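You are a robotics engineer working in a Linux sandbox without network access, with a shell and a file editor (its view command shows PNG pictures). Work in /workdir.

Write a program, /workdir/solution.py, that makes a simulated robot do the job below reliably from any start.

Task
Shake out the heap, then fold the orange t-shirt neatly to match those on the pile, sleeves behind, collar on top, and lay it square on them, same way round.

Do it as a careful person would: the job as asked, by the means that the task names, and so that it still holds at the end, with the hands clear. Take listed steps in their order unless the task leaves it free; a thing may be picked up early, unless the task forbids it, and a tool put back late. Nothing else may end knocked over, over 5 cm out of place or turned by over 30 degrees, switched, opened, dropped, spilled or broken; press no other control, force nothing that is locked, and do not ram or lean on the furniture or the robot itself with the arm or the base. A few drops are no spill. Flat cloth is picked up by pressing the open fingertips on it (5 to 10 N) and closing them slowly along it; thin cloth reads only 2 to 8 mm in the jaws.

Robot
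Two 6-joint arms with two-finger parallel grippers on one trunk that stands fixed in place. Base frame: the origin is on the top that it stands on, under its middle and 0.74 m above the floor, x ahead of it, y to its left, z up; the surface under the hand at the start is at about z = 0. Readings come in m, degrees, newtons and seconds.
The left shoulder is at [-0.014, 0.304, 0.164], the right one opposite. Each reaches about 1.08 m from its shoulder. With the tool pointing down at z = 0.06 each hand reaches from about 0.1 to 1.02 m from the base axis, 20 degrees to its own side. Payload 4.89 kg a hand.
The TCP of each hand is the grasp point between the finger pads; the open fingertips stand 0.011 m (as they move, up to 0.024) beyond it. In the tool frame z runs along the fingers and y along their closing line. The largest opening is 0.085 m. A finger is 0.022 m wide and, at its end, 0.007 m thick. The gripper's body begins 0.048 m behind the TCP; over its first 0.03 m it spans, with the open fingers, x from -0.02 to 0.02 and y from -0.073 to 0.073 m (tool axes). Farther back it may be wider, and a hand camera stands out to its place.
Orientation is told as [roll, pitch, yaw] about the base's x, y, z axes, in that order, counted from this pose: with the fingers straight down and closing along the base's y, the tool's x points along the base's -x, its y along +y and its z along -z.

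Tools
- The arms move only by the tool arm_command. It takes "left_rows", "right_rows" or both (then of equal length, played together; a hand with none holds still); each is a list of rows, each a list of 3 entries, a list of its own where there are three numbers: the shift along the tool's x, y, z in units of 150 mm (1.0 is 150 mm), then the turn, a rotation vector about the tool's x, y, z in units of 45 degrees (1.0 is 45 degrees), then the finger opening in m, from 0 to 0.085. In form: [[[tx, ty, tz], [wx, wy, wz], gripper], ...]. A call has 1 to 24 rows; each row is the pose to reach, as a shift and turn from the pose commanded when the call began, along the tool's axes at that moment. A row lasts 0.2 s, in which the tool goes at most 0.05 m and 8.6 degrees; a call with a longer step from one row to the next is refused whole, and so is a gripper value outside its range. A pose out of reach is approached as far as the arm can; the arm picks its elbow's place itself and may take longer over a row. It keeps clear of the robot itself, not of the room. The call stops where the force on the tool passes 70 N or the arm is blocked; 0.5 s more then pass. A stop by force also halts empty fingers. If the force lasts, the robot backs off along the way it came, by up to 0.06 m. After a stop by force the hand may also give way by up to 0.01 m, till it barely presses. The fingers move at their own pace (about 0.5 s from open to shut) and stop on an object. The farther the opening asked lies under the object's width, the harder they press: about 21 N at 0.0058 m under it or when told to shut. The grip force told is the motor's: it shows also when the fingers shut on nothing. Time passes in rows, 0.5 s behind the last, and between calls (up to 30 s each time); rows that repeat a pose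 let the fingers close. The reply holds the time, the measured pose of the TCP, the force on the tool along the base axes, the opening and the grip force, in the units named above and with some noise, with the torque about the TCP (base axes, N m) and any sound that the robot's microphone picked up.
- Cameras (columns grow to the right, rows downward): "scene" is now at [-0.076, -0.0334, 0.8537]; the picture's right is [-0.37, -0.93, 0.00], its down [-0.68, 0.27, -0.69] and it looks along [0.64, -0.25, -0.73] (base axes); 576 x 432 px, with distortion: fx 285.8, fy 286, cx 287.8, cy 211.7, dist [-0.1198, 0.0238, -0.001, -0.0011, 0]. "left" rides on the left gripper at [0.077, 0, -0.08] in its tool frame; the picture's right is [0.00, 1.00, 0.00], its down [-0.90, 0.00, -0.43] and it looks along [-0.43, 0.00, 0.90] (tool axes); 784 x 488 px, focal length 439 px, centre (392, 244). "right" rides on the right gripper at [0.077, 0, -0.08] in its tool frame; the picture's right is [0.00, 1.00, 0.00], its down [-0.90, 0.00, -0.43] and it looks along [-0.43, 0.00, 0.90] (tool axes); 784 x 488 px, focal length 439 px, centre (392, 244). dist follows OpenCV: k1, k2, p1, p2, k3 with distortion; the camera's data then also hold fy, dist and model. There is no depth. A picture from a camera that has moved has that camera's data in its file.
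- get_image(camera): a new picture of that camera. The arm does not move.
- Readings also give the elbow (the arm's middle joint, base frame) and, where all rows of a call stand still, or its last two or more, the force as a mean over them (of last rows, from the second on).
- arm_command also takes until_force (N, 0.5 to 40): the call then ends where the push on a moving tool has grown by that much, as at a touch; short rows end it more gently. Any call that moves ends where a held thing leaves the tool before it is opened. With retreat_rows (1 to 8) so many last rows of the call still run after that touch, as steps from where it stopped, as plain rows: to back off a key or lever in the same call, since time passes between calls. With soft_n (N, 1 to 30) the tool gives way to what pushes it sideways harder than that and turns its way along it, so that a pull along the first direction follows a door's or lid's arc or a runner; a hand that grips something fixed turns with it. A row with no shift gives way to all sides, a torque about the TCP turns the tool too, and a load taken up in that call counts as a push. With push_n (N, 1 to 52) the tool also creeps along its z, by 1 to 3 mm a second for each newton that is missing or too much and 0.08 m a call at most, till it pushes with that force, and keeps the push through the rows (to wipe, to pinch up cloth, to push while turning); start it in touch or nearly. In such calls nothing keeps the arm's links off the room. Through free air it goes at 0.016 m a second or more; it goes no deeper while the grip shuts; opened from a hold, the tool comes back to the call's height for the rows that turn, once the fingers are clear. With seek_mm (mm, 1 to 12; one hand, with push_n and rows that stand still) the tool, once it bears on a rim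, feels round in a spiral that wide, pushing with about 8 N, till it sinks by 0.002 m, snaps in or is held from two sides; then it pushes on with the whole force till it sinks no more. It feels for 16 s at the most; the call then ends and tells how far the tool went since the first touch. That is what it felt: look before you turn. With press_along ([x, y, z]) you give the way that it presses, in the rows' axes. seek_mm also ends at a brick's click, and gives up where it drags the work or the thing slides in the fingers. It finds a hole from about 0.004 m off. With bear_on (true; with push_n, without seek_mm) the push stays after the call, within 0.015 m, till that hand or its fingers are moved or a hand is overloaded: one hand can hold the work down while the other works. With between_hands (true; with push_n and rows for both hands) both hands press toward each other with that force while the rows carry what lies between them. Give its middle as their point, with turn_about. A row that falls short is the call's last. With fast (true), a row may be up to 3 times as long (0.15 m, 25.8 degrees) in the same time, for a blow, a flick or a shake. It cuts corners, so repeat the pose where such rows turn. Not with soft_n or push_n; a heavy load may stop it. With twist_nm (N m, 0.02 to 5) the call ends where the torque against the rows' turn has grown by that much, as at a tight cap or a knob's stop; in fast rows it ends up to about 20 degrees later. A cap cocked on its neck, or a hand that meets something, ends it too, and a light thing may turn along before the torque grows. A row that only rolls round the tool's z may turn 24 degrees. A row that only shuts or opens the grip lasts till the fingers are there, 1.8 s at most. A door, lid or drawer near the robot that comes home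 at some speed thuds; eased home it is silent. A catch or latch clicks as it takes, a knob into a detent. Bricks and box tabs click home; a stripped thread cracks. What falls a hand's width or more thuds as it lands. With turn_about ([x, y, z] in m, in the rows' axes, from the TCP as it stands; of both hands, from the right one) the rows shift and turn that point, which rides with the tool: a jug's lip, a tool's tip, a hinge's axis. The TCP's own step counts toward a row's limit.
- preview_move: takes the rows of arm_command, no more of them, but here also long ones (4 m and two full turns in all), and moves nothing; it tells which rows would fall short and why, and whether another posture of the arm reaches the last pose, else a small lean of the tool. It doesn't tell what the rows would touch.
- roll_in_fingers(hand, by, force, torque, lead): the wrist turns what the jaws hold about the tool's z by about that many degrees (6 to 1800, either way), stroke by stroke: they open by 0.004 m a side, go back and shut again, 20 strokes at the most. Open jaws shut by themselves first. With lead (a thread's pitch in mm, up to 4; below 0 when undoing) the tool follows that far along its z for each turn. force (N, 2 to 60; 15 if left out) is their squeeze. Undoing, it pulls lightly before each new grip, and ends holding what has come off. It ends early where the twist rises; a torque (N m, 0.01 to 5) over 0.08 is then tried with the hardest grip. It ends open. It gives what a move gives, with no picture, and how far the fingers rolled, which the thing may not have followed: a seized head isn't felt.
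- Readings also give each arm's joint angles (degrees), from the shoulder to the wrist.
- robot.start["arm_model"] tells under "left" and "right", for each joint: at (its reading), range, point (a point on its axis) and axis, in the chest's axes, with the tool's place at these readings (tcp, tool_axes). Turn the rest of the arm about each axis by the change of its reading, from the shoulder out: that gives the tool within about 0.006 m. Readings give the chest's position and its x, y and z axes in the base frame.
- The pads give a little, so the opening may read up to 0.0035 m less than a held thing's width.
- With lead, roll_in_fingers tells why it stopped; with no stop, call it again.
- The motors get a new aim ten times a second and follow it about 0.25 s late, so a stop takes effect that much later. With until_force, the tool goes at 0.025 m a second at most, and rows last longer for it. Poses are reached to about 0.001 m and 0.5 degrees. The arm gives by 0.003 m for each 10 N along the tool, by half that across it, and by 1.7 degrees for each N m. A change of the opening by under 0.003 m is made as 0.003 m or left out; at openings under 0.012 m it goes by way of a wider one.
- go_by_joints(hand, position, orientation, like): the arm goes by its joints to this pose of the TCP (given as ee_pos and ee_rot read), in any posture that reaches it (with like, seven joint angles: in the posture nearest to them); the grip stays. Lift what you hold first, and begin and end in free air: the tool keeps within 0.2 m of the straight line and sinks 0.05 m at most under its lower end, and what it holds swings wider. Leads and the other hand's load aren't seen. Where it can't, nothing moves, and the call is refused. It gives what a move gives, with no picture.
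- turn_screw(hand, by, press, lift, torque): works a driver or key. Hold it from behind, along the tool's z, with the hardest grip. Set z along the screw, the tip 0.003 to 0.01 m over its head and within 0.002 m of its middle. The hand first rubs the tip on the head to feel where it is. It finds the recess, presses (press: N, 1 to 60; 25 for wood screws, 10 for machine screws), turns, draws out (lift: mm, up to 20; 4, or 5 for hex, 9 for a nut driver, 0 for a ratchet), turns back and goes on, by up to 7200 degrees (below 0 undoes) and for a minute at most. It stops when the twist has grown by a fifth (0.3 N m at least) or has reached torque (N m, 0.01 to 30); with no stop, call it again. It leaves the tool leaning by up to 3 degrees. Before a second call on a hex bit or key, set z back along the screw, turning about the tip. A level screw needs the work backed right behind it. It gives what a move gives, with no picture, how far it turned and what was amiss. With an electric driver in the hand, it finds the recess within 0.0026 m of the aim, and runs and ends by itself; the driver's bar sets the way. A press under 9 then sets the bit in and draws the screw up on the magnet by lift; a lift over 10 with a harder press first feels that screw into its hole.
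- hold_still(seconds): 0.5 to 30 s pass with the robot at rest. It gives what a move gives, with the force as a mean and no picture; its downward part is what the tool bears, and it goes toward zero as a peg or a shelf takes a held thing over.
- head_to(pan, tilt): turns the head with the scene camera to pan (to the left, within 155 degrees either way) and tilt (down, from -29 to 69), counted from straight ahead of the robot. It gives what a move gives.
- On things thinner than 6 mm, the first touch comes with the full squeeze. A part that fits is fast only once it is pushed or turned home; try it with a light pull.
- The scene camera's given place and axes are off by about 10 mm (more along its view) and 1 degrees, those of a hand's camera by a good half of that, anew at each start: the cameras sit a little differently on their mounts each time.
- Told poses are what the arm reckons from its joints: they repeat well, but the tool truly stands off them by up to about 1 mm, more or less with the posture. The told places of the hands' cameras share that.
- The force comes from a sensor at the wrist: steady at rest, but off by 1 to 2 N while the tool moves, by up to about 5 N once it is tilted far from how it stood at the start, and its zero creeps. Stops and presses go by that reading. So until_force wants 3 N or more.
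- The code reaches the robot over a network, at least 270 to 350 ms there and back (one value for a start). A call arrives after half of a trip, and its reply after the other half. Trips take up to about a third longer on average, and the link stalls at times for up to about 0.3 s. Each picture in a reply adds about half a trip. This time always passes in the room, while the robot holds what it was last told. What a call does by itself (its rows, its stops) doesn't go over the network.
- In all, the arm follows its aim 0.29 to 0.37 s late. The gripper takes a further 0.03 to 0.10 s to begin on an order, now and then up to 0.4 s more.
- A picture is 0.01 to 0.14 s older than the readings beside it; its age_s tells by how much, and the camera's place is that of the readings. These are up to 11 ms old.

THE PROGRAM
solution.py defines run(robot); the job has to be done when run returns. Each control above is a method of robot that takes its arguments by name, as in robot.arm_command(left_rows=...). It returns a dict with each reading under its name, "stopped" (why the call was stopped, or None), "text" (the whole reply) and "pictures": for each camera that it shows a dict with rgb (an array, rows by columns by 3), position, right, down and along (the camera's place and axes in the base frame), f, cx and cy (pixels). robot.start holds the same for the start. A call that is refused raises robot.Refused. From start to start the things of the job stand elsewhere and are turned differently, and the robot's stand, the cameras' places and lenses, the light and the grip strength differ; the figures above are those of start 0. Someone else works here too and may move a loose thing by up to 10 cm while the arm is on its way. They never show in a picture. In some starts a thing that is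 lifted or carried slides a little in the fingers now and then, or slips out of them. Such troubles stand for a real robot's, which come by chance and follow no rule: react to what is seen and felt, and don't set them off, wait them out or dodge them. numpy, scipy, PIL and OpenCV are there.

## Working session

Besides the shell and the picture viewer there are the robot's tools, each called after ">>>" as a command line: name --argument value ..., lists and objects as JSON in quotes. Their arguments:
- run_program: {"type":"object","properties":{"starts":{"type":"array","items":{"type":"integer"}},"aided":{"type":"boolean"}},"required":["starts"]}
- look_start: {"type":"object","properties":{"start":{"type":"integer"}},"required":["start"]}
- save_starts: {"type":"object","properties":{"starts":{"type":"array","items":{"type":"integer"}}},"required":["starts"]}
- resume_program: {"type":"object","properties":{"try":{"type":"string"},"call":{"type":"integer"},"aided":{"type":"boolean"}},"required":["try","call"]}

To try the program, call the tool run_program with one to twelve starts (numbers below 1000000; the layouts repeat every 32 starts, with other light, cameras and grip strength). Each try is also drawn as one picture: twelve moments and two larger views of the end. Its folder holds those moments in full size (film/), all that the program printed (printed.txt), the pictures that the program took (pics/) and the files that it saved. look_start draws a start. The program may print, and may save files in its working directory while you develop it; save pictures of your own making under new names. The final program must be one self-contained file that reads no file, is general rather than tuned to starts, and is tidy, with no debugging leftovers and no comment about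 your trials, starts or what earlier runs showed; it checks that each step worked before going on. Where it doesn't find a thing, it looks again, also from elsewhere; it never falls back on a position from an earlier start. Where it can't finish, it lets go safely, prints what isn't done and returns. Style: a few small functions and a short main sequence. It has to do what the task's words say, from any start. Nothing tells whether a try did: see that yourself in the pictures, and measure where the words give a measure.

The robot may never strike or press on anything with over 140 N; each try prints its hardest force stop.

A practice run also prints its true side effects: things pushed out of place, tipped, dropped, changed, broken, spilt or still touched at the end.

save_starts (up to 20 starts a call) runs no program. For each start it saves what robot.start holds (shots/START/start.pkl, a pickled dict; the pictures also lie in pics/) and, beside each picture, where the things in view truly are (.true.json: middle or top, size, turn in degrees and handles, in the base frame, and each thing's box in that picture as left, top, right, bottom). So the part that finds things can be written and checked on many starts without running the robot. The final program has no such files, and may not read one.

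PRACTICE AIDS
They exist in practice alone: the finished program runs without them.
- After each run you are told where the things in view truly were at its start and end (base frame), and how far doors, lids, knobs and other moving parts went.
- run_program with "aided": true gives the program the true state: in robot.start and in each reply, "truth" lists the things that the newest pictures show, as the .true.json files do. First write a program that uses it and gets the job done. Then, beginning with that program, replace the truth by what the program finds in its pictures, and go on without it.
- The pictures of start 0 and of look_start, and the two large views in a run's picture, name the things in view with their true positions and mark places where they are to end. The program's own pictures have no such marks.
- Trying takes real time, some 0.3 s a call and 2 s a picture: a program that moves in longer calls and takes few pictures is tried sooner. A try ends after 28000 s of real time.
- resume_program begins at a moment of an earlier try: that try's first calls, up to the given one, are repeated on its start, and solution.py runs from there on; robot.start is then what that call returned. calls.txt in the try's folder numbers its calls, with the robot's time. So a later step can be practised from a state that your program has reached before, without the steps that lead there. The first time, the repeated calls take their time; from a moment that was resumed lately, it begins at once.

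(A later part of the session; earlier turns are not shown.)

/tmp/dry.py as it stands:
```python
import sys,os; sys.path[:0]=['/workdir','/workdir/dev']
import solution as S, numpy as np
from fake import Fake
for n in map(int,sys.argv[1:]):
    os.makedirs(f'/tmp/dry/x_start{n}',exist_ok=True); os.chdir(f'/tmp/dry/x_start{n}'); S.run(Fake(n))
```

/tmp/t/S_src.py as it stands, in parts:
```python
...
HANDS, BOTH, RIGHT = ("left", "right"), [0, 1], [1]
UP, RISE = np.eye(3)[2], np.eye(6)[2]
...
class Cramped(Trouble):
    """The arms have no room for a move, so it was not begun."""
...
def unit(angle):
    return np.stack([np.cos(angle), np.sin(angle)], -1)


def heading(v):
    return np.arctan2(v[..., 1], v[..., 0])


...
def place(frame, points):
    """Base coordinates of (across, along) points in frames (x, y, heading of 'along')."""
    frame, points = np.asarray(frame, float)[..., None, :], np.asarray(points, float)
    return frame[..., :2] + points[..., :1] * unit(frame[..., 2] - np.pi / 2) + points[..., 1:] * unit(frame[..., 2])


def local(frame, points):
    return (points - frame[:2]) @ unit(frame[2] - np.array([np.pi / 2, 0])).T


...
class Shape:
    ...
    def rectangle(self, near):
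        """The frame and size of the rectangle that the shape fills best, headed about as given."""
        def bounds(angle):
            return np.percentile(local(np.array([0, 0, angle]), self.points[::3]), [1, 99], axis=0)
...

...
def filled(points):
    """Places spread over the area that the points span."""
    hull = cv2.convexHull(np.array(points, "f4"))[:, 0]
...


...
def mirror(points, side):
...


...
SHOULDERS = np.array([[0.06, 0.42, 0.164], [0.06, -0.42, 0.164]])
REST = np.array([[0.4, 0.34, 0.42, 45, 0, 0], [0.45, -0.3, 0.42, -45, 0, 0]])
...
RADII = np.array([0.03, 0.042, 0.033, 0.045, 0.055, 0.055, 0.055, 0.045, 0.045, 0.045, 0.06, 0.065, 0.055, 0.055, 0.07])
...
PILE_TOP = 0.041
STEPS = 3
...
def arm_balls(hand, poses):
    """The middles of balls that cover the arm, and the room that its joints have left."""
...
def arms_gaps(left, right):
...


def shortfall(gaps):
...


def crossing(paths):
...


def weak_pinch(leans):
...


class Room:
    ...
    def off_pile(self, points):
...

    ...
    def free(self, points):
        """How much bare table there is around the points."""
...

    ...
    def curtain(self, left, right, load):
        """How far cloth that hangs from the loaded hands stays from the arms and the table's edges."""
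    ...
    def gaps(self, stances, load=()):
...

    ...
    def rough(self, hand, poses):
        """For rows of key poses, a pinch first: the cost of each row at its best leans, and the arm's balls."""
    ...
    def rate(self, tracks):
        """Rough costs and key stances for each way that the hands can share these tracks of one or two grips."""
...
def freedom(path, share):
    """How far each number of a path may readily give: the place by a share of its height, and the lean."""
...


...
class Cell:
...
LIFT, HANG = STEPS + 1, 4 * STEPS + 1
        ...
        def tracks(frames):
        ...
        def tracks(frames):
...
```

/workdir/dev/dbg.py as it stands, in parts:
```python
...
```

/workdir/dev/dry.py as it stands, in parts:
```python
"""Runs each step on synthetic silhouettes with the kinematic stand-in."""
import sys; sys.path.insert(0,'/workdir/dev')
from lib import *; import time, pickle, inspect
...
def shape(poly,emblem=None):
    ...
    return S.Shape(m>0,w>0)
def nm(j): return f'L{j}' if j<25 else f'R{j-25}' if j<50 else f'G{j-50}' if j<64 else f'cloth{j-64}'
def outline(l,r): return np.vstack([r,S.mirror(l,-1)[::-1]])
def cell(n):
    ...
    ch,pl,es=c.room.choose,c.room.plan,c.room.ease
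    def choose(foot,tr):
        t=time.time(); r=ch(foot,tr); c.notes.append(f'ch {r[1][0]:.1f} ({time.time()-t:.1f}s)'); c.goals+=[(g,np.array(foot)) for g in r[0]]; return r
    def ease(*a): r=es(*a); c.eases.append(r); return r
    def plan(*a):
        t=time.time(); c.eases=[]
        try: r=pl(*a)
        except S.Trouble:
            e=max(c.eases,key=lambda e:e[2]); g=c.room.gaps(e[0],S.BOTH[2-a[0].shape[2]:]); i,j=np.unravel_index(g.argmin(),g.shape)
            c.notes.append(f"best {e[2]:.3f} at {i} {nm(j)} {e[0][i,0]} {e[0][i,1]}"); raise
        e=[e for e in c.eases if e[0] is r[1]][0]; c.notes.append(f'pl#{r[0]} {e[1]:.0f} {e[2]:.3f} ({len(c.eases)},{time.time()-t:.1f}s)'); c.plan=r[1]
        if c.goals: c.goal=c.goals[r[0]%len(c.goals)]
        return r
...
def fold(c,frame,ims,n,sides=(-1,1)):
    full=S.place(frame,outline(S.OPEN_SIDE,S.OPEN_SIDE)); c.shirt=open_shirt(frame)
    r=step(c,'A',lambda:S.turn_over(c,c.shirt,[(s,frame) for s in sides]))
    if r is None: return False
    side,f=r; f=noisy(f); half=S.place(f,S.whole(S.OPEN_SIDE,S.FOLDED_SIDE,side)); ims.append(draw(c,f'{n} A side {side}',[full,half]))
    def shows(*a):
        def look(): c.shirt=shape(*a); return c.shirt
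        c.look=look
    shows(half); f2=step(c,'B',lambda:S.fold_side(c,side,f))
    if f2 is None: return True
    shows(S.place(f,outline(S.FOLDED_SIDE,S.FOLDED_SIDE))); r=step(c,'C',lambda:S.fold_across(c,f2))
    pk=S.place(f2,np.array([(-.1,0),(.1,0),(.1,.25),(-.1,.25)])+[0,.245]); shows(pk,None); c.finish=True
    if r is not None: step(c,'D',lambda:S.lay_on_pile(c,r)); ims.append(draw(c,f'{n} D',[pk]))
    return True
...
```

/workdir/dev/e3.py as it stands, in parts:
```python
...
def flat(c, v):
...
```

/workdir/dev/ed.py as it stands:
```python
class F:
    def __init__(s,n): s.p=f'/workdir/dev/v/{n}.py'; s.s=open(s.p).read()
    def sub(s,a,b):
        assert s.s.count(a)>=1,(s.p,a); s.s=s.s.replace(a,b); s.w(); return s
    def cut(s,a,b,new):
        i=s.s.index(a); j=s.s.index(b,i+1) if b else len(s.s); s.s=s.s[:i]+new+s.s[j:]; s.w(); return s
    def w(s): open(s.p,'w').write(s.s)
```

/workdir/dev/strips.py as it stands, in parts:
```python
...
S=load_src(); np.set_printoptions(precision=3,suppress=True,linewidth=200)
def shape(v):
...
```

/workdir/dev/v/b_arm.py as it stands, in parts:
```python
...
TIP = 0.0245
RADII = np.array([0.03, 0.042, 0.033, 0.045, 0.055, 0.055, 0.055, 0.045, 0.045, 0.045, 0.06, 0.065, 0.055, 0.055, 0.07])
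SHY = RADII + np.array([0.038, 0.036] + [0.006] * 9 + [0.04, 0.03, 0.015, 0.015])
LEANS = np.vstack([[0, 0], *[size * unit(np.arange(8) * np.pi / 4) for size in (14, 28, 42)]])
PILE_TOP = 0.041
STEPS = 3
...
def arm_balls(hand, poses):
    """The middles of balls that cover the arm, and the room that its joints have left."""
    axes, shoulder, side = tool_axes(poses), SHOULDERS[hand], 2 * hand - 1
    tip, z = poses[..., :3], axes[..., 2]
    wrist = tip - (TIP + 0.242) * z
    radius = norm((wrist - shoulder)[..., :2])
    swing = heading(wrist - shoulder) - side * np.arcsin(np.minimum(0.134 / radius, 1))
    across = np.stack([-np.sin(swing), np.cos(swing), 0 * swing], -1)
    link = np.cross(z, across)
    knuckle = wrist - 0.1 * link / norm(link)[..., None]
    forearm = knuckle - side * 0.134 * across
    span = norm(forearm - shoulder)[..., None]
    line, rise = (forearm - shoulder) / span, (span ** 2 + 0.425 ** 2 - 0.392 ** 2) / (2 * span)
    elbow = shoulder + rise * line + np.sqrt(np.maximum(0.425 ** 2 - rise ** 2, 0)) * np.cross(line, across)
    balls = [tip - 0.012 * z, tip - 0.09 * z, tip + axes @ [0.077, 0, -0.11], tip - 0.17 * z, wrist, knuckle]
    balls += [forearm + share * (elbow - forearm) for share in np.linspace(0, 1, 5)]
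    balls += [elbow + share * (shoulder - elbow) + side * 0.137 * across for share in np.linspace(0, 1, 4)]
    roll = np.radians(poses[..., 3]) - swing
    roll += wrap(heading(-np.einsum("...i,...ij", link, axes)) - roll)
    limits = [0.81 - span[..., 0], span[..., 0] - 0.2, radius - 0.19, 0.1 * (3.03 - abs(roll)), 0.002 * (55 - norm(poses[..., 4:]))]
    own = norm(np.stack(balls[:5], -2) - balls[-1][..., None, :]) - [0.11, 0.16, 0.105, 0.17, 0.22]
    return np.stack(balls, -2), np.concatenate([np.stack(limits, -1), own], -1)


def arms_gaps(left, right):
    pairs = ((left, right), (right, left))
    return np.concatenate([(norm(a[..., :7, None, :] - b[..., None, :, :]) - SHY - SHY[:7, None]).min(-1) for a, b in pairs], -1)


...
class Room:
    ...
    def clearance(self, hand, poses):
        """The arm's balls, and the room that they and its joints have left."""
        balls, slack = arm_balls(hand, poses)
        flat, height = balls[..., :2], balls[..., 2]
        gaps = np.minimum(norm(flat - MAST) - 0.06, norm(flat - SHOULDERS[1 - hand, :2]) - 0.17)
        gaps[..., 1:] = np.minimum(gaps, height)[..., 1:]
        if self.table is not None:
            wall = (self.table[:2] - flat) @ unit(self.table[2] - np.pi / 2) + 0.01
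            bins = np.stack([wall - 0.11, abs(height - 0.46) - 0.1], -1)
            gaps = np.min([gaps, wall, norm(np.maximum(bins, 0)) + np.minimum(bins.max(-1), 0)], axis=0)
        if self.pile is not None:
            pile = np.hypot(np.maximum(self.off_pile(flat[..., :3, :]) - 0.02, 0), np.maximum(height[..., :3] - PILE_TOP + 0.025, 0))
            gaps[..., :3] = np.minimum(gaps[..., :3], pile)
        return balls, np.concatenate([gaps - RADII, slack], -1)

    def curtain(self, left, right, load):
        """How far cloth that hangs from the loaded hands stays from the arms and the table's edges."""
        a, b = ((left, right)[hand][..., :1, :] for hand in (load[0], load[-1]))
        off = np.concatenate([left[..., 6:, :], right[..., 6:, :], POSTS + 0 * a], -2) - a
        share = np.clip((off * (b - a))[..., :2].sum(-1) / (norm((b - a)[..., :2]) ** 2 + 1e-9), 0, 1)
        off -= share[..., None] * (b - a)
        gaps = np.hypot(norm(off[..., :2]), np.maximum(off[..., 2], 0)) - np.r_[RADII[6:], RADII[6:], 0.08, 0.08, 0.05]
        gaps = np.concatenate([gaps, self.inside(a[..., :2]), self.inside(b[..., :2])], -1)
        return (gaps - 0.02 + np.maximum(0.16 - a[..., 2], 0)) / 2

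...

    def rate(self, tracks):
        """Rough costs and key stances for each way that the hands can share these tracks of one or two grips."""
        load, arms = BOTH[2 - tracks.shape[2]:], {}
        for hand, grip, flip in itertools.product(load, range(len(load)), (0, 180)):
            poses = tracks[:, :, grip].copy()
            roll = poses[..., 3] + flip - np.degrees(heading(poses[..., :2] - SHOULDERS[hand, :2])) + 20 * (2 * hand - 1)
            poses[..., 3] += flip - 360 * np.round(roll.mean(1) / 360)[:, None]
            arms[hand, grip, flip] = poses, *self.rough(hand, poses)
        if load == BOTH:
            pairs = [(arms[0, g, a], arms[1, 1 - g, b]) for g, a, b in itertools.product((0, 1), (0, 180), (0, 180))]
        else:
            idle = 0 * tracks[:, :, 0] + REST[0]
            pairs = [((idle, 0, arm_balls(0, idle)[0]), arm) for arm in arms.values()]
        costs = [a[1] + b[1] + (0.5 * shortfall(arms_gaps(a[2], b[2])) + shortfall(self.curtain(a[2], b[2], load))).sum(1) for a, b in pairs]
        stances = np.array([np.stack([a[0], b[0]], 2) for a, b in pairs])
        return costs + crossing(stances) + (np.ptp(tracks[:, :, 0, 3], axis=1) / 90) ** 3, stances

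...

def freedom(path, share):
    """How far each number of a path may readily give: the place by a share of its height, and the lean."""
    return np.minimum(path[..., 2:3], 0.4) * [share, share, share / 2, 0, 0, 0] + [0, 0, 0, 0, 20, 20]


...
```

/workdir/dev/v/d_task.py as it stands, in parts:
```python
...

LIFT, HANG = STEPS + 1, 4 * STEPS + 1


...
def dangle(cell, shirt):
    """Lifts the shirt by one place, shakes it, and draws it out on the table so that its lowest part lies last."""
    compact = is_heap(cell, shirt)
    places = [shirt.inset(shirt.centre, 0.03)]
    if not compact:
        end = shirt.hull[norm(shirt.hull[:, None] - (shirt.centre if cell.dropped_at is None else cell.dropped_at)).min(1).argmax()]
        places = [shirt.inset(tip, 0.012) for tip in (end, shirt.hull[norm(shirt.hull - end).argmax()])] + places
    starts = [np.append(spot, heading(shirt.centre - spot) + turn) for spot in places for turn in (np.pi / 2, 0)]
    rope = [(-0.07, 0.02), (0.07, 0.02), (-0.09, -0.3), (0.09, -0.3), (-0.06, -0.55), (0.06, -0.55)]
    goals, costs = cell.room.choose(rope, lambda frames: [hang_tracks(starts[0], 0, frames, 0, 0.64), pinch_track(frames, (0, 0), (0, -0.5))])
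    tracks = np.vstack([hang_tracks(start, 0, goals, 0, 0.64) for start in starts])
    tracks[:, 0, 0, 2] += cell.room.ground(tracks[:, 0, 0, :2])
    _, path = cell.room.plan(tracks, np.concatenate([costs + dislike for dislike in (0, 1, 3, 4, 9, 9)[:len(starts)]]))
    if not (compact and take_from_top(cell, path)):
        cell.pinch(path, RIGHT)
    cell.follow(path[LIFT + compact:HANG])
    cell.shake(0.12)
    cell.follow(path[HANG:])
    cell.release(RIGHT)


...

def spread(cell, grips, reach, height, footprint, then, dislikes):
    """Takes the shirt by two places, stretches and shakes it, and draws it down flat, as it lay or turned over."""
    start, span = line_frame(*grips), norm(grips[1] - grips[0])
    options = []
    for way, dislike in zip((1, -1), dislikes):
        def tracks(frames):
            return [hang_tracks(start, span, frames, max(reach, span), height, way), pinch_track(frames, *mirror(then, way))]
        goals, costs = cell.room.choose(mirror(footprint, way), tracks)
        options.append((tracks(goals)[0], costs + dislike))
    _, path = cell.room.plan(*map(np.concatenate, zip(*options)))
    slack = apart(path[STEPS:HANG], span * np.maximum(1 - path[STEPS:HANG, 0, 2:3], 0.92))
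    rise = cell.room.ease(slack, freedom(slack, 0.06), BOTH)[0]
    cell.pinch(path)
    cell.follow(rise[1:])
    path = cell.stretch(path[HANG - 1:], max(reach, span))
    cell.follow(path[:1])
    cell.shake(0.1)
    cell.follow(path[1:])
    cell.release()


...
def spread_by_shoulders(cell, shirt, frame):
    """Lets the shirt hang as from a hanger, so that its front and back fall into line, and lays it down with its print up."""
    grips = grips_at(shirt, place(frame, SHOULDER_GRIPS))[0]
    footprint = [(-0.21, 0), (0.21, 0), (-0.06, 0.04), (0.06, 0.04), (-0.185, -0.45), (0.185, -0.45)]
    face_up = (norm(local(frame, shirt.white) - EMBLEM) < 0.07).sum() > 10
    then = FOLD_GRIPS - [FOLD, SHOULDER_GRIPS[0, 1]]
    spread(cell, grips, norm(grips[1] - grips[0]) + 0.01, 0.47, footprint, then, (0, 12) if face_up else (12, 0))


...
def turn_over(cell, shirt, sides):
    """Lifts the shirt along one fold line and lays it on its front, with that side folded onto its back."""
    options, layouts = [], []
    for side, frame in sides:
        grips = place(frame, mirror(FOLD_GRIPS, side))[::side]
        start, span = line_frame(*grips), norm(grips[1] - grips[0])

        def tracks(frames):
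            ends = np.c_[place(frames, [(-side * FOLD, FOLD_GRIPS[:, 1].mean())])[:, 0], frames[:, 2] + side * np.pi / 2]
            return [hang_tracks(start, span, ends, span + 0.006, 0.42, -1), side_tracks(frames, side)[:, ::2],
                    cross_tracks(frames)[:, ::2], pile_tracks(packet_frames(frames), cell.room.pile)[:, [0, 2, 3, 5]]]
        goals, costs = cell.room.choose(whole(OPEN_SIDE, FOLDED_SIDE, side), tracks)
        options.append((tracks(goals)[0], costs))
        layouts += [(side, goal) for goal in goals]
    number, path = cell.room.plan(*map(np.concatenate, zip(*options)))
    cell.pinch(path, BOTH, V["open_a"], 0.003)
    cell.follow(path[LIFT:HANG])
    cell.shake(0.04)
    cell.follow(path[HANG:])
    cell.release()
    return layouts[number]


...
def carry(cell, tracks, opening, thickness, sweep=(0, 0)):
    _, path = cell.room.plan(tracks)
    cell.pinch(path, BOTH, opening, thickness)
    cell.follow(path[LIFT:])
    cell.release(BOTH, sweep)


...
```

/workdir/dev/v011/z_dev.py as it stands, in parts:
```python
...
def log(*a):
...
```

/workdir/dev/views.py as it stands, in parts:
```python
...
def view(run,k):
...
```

View /tmp/b.jpg

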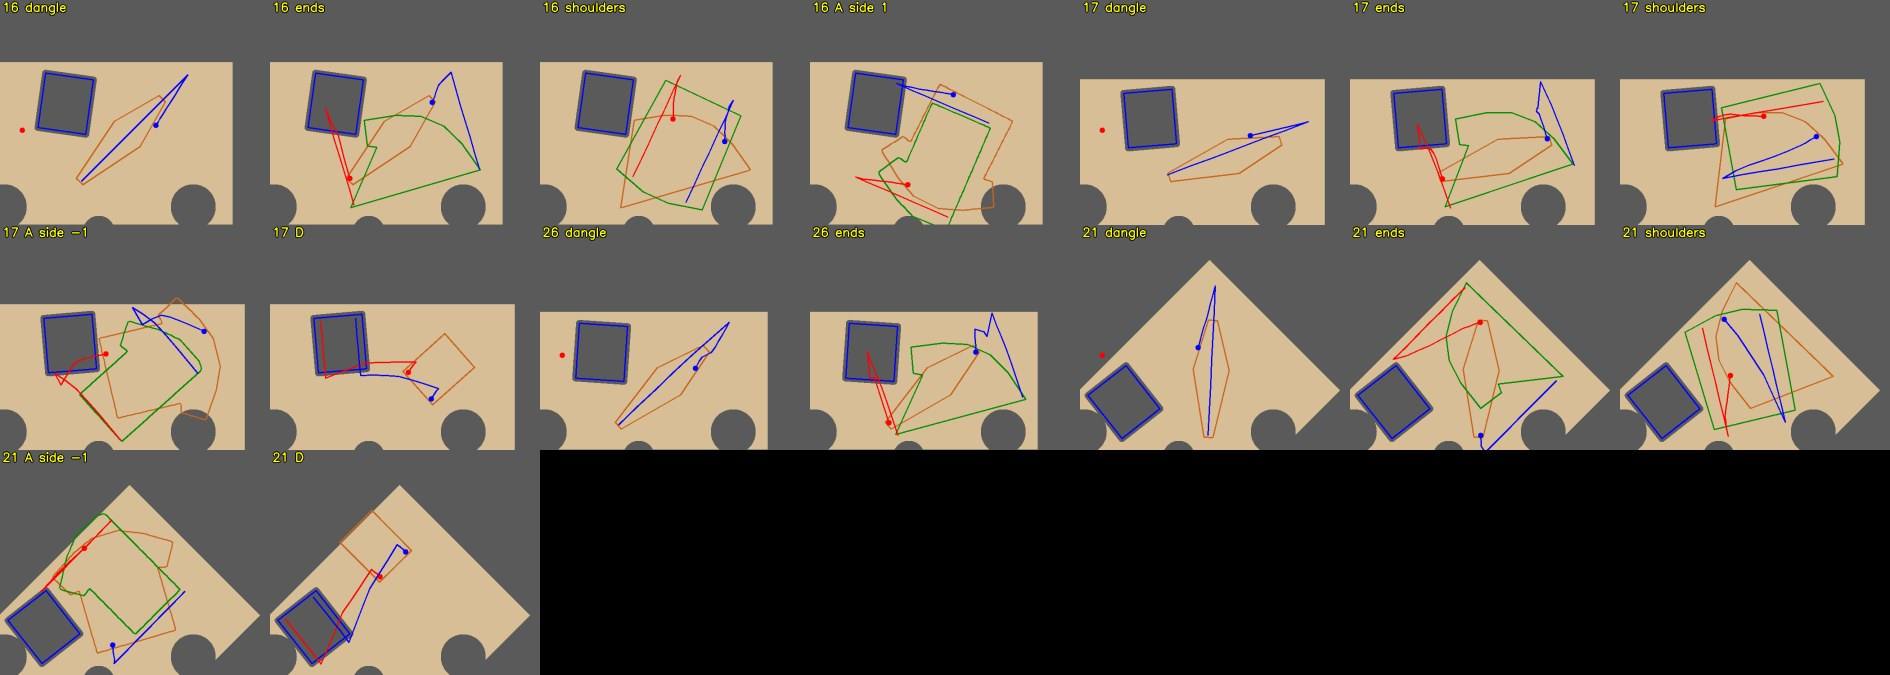

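```bash
cd /workdir; cat > /tmp/e2.py <<'E'
import sys; sys.path.insert(0,'/workdir/dev')
from ed import F
b=F('b_arm')
b.cut('RADII = ','LEANS = ','''RADII = np.array([0.016, 0.016, 0.036, 0.036, 0.033, 0.045, 0.055, 0.055, 0.055, 0.045, 0.045, 0.045, 0.06, 0.065, 0.055, 0.055, 0.07])
SHY = RADII + np.array([0.022, 0.022, 0.012, 0.012] + [0.006] * 9 + [0.04, 0.03, 0.015, 0.015])
''')
b.sub('''    balls = [tip - 0.012 * z, tip - 0.09 * z, tip + axes @ [0.077, 0, -0.11], tip - 0.17 * z, wrist, knuckle]
''','''    balls = [tip + axes @ spot for spot in HAND] + [wrist, knuckle]
''')
b.sub('RADII = np','HAND = [(0, 0.022, -0.012), (0, -0.022, -0.012), (0, 0.036, -0.09), (0, -0.036, -0.09), (0.077, 0, -0.11), (0, 0, -0.17)]\nRADII = np')
b.sub('np.stack(balls[:5], -2) - balls[-1][..., None, :]) - [0.11, 0.16, 0.105, 0.17, 0.22]','np.stack(balls[:7], -2) - balls[-1][..., None, :]) - [0.1, 0.1, 0.135, 0.135, 0.105, 0.17, 0.22]')
b.sub('a[..., :7, None, :] - b[..., None, :, :]) - SHY - SHY[:7, None]','a[..., :9, None, :] - b[..., None, :, :]) - SHY - SHY[:9, None]')
b.sub('gaps[..., 1:] = np.minimum(gaps, height)[..., 1:]','gaps[..., 2:] = np.minimum(gaps, height)[..., 2:]')
b.cut('            pile = np.hypot','        return balls, np.conc','''            pile = np.hypot(np.maximum(self.off_pile(flat[..., :5, :]) - 0.015, 0), np.maximum(height[..., :5] - PILE_TOP + 0.012, 0))
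            gaps[..., :5] = np.minimum(gaps[..., :5], pile)
''')
b.sub('((left, right)[hand][..., :1, :] for','((left, right)[hand][..., :2, :].mean(-2, keepdims=True) for').sub('left[..., 6:, :], right[..., 6:, :]','left[..., 8:, :], right[..., 8:, :]').sub('RADII[6:], RADII[6:]','RADII[8:], RADII[8:]')
b.cut('    def rate(','def freedom','''    def rate(self, tracks, askew):
        """Rough costs and key stances for each way that the hands can share these tracks; askew is the cost of a crosswise grip."""
        load, arms = BOTH[2 - tracks.shape[2]:], {}
        for hand, grip, twist in itertools.product(load, range(len(load)), TWISTS):
            poses = tracks[:, :, grip].copy()
            roll = poses[..., 3] + twist - np.degrees(heading(poses[..., :2] - SHOULDERS[hand, :2])) + 20 * (2 * hand - 1)
            poses[..., 3] += twist - 360 * np.round(roll.mean(1) / 360)[:, None]
            costs, balls = self.rough(hand, poses)
            arms.setdefault((hand, grip), []).append((poses, costs + askew * (twist % 180 > 0), balls))
        if load == BOTH:
            pairs = [pair for grip in BOTH for pair in itertools.product(arms[0, grip], arms[1, 1 - grip])]
        else:
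            idle = 0 * tracks[:, :, 0] + REST[0]
            pairs = [((idle, 0, arm_balls(0, idle)[0]), arm) for arm in arms[1, 0]]
        stances = np.array([np.stack([a[0], b[0]], 2) for a, b in pairs])
        costs = [a[1] + b[1] for a, b in pairs] + crossing(stances) + (np.ptp(tracks[:, :, 0, 3], axis=1) / 90) ** 3
        for cost, (a, b), hopeful in zip(costs, pairs, costs < costs.min(0) + 12):
            left, right = a[2][hopeful], b[2][hopeful]
            cost[hopeful] += (shortfall(arms_gaps(left, right)) + shortfall(self.curtain(left, right, load))).sum(1)
            cost[~hopeful] += 30
        return costs, stances

    def plan(self, tracks, askew, extra=0):
        """The easiest of these tracks: its number, and its path from over the pinch on, with STEPS stances to each key."""
        costs, ways = self.rate(tracks, askew)
        extra, options = extra + 0 * costs, []
        order = np.argsort(costs + extra + 2 * costs.argsort(0).argsort(0), axis=None)
        for count, way in enumerate(zip(*np.unravel_index(order[:24], costs.shape))):
            keys = np.vstack([ways[way][:1] + 0.13 * RISE, ways[way]])
            wished = np.vstack([*(np.linspace(a, b, STEPS, endpoint=False) for a, b in zip(keys, keys[1:])), keys[-1:]])
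            give = freedom(wished, 0.12)
            give[STEPS] *= [0, 0, 0, 0, 1, 0]
            give[4 * STEPS:, :, :3] *= 0.3
            path, cost, gap = self.ease(wished, give, BOTH[2 - tracks.shape[2]:])
            cost = cost / 10 - 200 * min(gap, 0) + crossing(path) + weak_pinch(path[STEPS, :, 4:]).sum()
            crosswise = abs(np.sin(np.radians(keys[0, :, 3] - tracks[way[1], 0, 0, 3])))[2 - tracks.shape[2]:].sum()
            options += [(cost + askew * crosswise + extra[way], way[1], path)] * bool(gap > -0.012)
            if options and (cost < 0.8 and not crosswise > 0.5 or count > 10):
                break
        if not options:
            raise Cramped("the arms cannot make that move")
        return min(options, key=lambda option: option[0])[1:]

    def choose(self, footprint, tracks, askew):
        """Frames on the table where this footprint has room and the tracks that go with it are easy, and their costs."""
        footprint = filled(footprint)
        frames = np.c_[place(self.table, self.random.uniform(-0.8, 0, (30000, 2))), self.random.uniform(-np.pi, np.pi, 30000)]
        for count, errors in ((300, [0]), (100, [0]), (36, 0.02 * unit(np.arange(4) * np.pi / 2) @ np.eye(2, 3))):
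            cramped = 100 * np.maximum(0.025 - self.free(place(frames, footprint)).min(1), 0)
            kept = np.argsort(cramped + self.random.uniform(0, 1.5, len(frames)) * (count > 200))[:count]
            now = self.rate(tracks(frames[kept])[0], askew)[0].min(0)
            later = sum(self.rate(track, askew)[0].min(0) for track in tracks(np.vstack([frames[kept] + error for error in errors]))[1:])
            costs = cramped[kept] + later.reshape(len(errors), -1).mean(0)
            order = np.argsort(costs + now)[:6]
            best = frames[kept][order]
            frames = np.vstack([best, *(best + self.random.normal(0, [0.02, 0.02, 0.1], (count // 10, 6, 3)))])
        return best, costs[order]


''')
b.sub('PILE_TOP = 0.041','TWISTS = (0, 90, 180, 270)\nPILE_TOP = 0.041')
d=F('d_task')
d.cut('    starts = [np.append(spot','    rope = ','''    starts = [np.append(spot, heading(shirt.centre - spot) + np.pi / 2) for spot in places]
''')
d.sub('(0, -0.5))])','(0, -0.5))], LOOSE)').sub('plan(tracks, np.concatenate([costs + dislike for dislike in (0, 1, 3, 4, 9, 9)[:len(starts)]]))','plan(tracks, LOOSE, np.concatenate([costs + dislike for dislike in (0, 5, 12)[:len(starts)]]))')
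d.sub('choose(mirror(footprint, way), tracks)','choose(mirror(footprint, way), tracks, askew)').sub('then, dislikes):','then, dislikes, askew=LOOSE):')
d.sub('''    _, path = cell.room.plan(*map(np.concatenate, zip(*options)))''','''    tracks, costs = map(np.concatenate, zip(*options))
    _, path = cell.room.plan(tracks, askew, costs)''')
d.sub('''    number, path = cell.room.plan(*map(np.concatenate, zip(*options)))''','''    tracks, costs = map(np.concatenate, zip(*options))
    number, path = cell.room.plan(tracks, STRICT, costs)''')
d.sub('FOLDED_SIDE, side), tracks)','FOLDED_SIDE, side), tracks, STRICT)').sub('cell.room.plan(tracks)','cell.room.plan(tracks, STRICT)')
d.sub('(0, 12) if face_up else (12, 0))','(0, 12) if face_up else (12, 0), STRICT)')
d.sub('LIFT, HANG = STEPS + 1, 4 * STEPS + 1','LIFT, HANG = STEPS + 1, 4 * STEPS + 1\nLOOSE, STRICT = 1, 5')
s=open('/workdir/dev/dry.py').read()
s=s.replace("def choose(foot,tr):","def choose(foot,tr,k):").replace("ch(foot,tr)","ch(foot,tr,k)").replace("f'L{j}' if j<25 else f'R{j-25}' if j<50 else f'G{j-50}' if j<64 else f'cloth{j-64}'","f'L{j}' if j<29 else f'R{j-29}' if j<58 else f'G{j-58}' if j<76 else f'cloth{j-76}'")
s=s.replace("c.plan=r[1]","c.plan=r[1]; c.notes.append('tw'+''.join(str(int(abs(np.sin(np.radians(y-a[0][r[0],0,0,3])))>.5)) for y in r[1][3,:,3]))")
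open('/workdir/dev/dry.py','w').write(s)
E
python3 /tmp/e2.py; (OUT=/tmp/a.jpg timeout 570 python3 dev/dry.py 0 1 9 6 > /tmp/d1.txt 2>&1 &  OUT=/tmp/b.jpg timeout 570 python3 dev/dry.py 16 17 26 21 > /tmp/d2.txt 2>&1; wait); cut -c1-250 /tmp/d1.txt /tmp/d2.txt
```

```text
0
    A ch 5.2 (9.2s) ch 6.3 (11.2s) pl#10 8 0.007 (12,8.5s) tw00 worst 0.008 33s cpu 29
    B pl#0 2 0.011 (1,1.0s) tw00 worst 0.011 22s cpu 1
    C pl#0 5 0.010 (12,9.2s) tw11 worst 0.007 28s cpu 10
    D pl#0 0 0.012 (1,0.4s) tw00 worst 0.013 32s cpu 1
1
    A ch 4.2 (11.3s) ch 5.5 (9.1s) pl#4 13 0.002 (12,8.4s) tw10 worst 0.002 40s cpu 29
    B pl#0 2 0.011 (12,13.6s) tw00 worst 0.011 20s cpu 14
    C pl#0 11 -0.004 (12,10.7s) tw00 worst -0.005 22s cpu 12
    D pl#0 0 0.012 (1,0.5s) tw00 worst 0.012 31s cpu 2
9
    A ch 3.9 (11.6s) ch 5.9 (8.3s) pl#6 9 0.007 (12,10.2s) tw00 worst 0.007 33s cpu 31
    B pl#0 2 0.011 (1,1.5s) tw00 worst 0.011 21s cpu 2
    C pl#0 19 -0.005 (12,6.3s) tw10 worst -0.007 30s cpu 7
    D pl#0 0 0.012 (1,0.4s) tw00 worst 0.012 31s cpu 1
6
    dangle ch 0.0 (1.1s) pl#0 0 -0.003 (1,0.2s) tw00 worst -0.0 26s cpu 1
    ends ch 0.0 (4.0s) ch 0.0 (3.6s) pl#0 4 0.004 (1,0.9s) tw00 worst 0.011 34s cpu 9
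    shoulders False ch 0.0 (3.0s) ch 0.0 (2.9s) pl#6 0 0.011 (1,0.6s) tw00 worst 0.012 29s cpu 7
    A ch 2.1 (11.0s) ch 1.4 (11.5s) pl#6 2 0.008 (1,1.2s) tw00 worst 0.008 26s cpu 24
    B pl#0 0 0.012 (1,0.7s) tw00 worst 0.012 27s cpu 1
    C pl#0 5 0.011 (1,1.0s) tw00 worst 0.009 22s cpu 2
    D pl#0 1 0.011 (1,1.1s) tw00 worst 0.012 41s cpu 2
16
    dangle ch 0.0 (1.5s) pl#0 1 0.011 (1,0.8s) tw00 worst 0.011 29s cpu 3
    ends ch 0.0 (4.1s) ch 1.0 (3.9s) pl#0 9 0.009 (12,9.1s) tw00 worst 0.009 36s cpu 18
    shoulders False ch 0.2 (5.4s) ch 0.0 (5.6s) pl#7 6 0.010 (13,15.9s) tw00 worst 0.011 35s cpu 28
    A ch 5.2 (9.6s) ch 16.2 (11.5s) pl#6 7 0.008 (2,2.5s) tw00 worst 0.01 34s cpu 24
    B pl#0 7 0.010 (12,14.5s) tw00 worst 0.01 25s cpu 15
    C best -0.018 at 3 R9 [  0.38  -0.44   0.   -81.99   6.64  38.9 ] [ 0.22 -0.46  0.    8.01 25.01  3.52] TROUBLE the arms cannot make that move worst 0.022 1s cpu 20
17
    dangle ch 0.0 (1.3s) pl#0 0 0.009 (1,0.5s) tw10 worst 0.009 27s cpu 2
    ends ch 0.0 (3.6s) ch 2.4 (3.7s) pl#4 15 -0.002 (12,13.1s) tw00 worst 0.001 27s cpu 22
    shoulders True ch 0.7 (5.2s) ch 2.0 (4.2s) pl#0 5 0.007 (1,1.1s) tw00 worst 0.011 31s cpu 12
    A ch 4.2 (8.1s) ch 15.0 (8.3s) pl#3 12 -0.005 (12,10.4s) tw00 worst 0.008 29s cpu 27
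    B pl#0 1 0.010 (1,0.8s) tw00 worst 0.01 26s cpu 1
    C pl#0 11 0.010 (12,12.3s) tw10 worst 0.009 23s cpu 13
    D pl#0 1 0.011 (1,1.2s) tw00 worst 0.012 40s cpu 2
26
    dangle ch 0.2 (1.8s) pl#4 13 -0.001 (12,5.2s) tw10 worst -0.001 32s cpu 7
    ends ch 6.6 (4.4s) ch 0.0 (4.7s) pl#8 58 -0.009 (12,5.5s) tw00 worst -0.007 47s cpu 17
    shoulders False ch 5.4 (4.7s) ch 2.4 (4.8s) pl#10 56 -0.012 (16,12.7s) tw00 worst -0.011 39s cpu 24
    A ch 20.8 (11.1s) ch 27.9 (11.3s) best -0.015 at 3 L7 [  0.01  -0.16   0.   -23.45   5.12  -2.22] [  0.42  -0.34   0.   -23.45 -13.04   5.66] TROUBLE the arms cannot make that move worst 0.012 1s cpu 32
    shoulders True ch 2.0 (5.0s) ch 4.0 (4.7s) best -0.012 at 3 R20 [ 0.12  0.05  0.   66.5   5.03 11.57] [   0.02   -0.18    0.   -113.5    13.36   30.72] TROUBLE the arms cannot make that move worst 0.012 1s cpu 25
21
    dangle ch 0.0 (1.4s) pl#0 1 0.011 (1,0.5s) tw10 worst 0.004 32s cpu 2
    ends ch 0.0 (3.9s) ch 0.0 (3.9s) pl#6 2 0.009 (1,0.4s) tw00 worst 0.01 29s cpu 9
    shoulders True ch 0.3 (3.3s) ch 0.0 (3.3s) pl#0 2 0.009 (1,0.5s) tw00 worst 0.01 30s cpu 8
    A ch 4.5 (9.2s) ch 1.4 (9.6s) pl#0 1 0.011 (1,0.3s) tw00 worst 0.011 27s cpu 19
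    B pl#0 0 0.012 (1,0.5s) tw00 worst 0.011 19s cpu 1
    C pl#0 11 -0.008 (12,6.3s) tw00 worst -0.008 21s cpu 7
    D pl#0 4 0.011 (1,0.8s) tw00 worst 0.011 39s cpu 1
```

```bash
cd /workdir; cat > dev/finals.py <<'E'
"""usage: finals.py batch... -> metrics of each look at the pile after laying"""
import sys,re; sys.path.insert(0,'/workdir/dev')
from strips import *
out=[]
for b in sys.argv[1:]:
  for f in sorted(glob.glob(f'runs/{b}_*/log.txt')):
    run=f.split('/')[1]; last=''; 
    for l in open(f):
        if '>> ' in l: last=l.split('>> ')[1].strip(); rel=False
        if ' release ' in l: rel=True
        m=re.search(r'picture (\d+) down',l)
        if m and last=='lay_on_pile' and rel:
            v=view(run,int(m[1])); s=shape(v); p=S.local(v['pile'],s.points); res=[]
            for ax,sg in ((0,-1),(0,1),(1,-1),(1,1)):
                prof=[ (sg*p[abs(p[:,1-ax]-t)<.004,ax]).max() for t in np.arange(-.08,.081,.01)]
                res.append((np.median(prof),(sg*p[:,ax]).max()))
            res=np.array(res); fr,sz=s.rectangle(v['pile'][2])
            t=v['truth']; t=t['things'] if isinstance(t,dict) else t or []
            print(run,m[1],'pile',v['size'],'med',res[:,0],'out',res[:,1]-res[:,0],'emb',None if s.emblem is None else S.local(v['pile'],s.emblem),'turn',np.degrees(fr[2]-v['pile'][2]).round(),'fill',round(s.area/sz.prod(),2))
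            out.append(run.replace('start','')+':'+m[1]+':.056')
print(*out)
E
python3 dev/finals.py 010 011; python3 dev/crop.py .75 6 $(python3 dev/finals.py 010 011 | tail -1) 011_129:1:.04 011_130:1:.04 011_132:1:.04 011_137:1:.04
```

```text
010_start100 7 pile [0.203 0.224] med [0.123 0.111 0.119 0.125] out [0.012 0.009 0.008 0.001] emb [0.001 0.03 ] turn 0.0 fill 0.97
010_start101 7 pile [0.206 0.226] med [0.105 0.119 0.107 0.133] out [0.003 0.003 0.016 0.006] emb [-0.001  0.09 ] turn -2.0 fill 0.97
010_start103 7 pile [0.204 0.223] med [0.114 0.118 0.11  0.127] out [0.007 0.004 0.008 0.005] emb [0.016 0.079] turn -1.0 fill 0.96
010_start104 7 pile [0.204 0.224] med [0.123 0.115 0.122 0.13 ] out [0.013 0.012 0.015 0.002] emb [0.021 0.031] turn 4.0 fill 0.95
010_start106 7 pile [0.204 0.224] med [0.115 0.115 0.122 0.124] out [0.009 0.008 0.008 0.002] emb [0.009 0.039] turn 0.0 fill 0.97
010_start110 7 pile [0.204 0.225] med [0.123 0.112 0.113 0.119] out [0.012 0.009 0.01  0.006] emb [0.004 0.047] turn 0.0 fill 0.95
010_start111 7 pile [0.202 0.223] med [0.107 0.114 0.11  0.134] out [0.002 0.015 0.003 0.003] emb [0.012 0.083] turn 3.0 fill 0.97
010_start96 7 pile [0.205 0.225] med [0.117 0.114 0.117 0.117] out [0.003 0.016 0.009 0.015] emb [-0.013  0.041] turn -1.0 fill 0.94
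010_start98 7 pile [0.206 0.224] med [0.122 0.124 0.116 0.115] out [0.008 0.007 0.009 0.011] emb [-0.004  0.041] turn -2.0 fill 0.95
010_start99 7 pile [0.204 0.225] med [0.115 0.11  0.113 0.131] out [0.002 0.009 0.011 0.003] emb [-0.005  0.075] turn 2.0 fill 0.97
011_start129 7 pile [0.205 0.224] med [0.105 0.113 0.12  0.127] out [0.005 0.002 0.008 0.001] emb [0.    0.028] turn 0.0 fill 0.99
011_start130 7 pile [0.204 0.222] med [0.117 0.104 0.117 0.127] out [0.006 0.002 0.01  0.001] emb [-0.011  0.037] turn 0.0 fill 0.98
011_start132 7 pile [0.205 0.225] med [0.117 0.11  0.123 0.124] out [0.004 0.012 0.009 0.002] emb [0.004 0.027] turn 1.0 fill 0.98
010_100:7:.056 010_101:7:.056 010_103:7:.056 010_104:7:.056 010_106:7:.056 010_110:7:.056 010_111:7:.056 010_96:7:.056 010_98:7:.056 010_99:7:.056 011_129:7:.056 011_130:7:.056 011_132:7:.056
```

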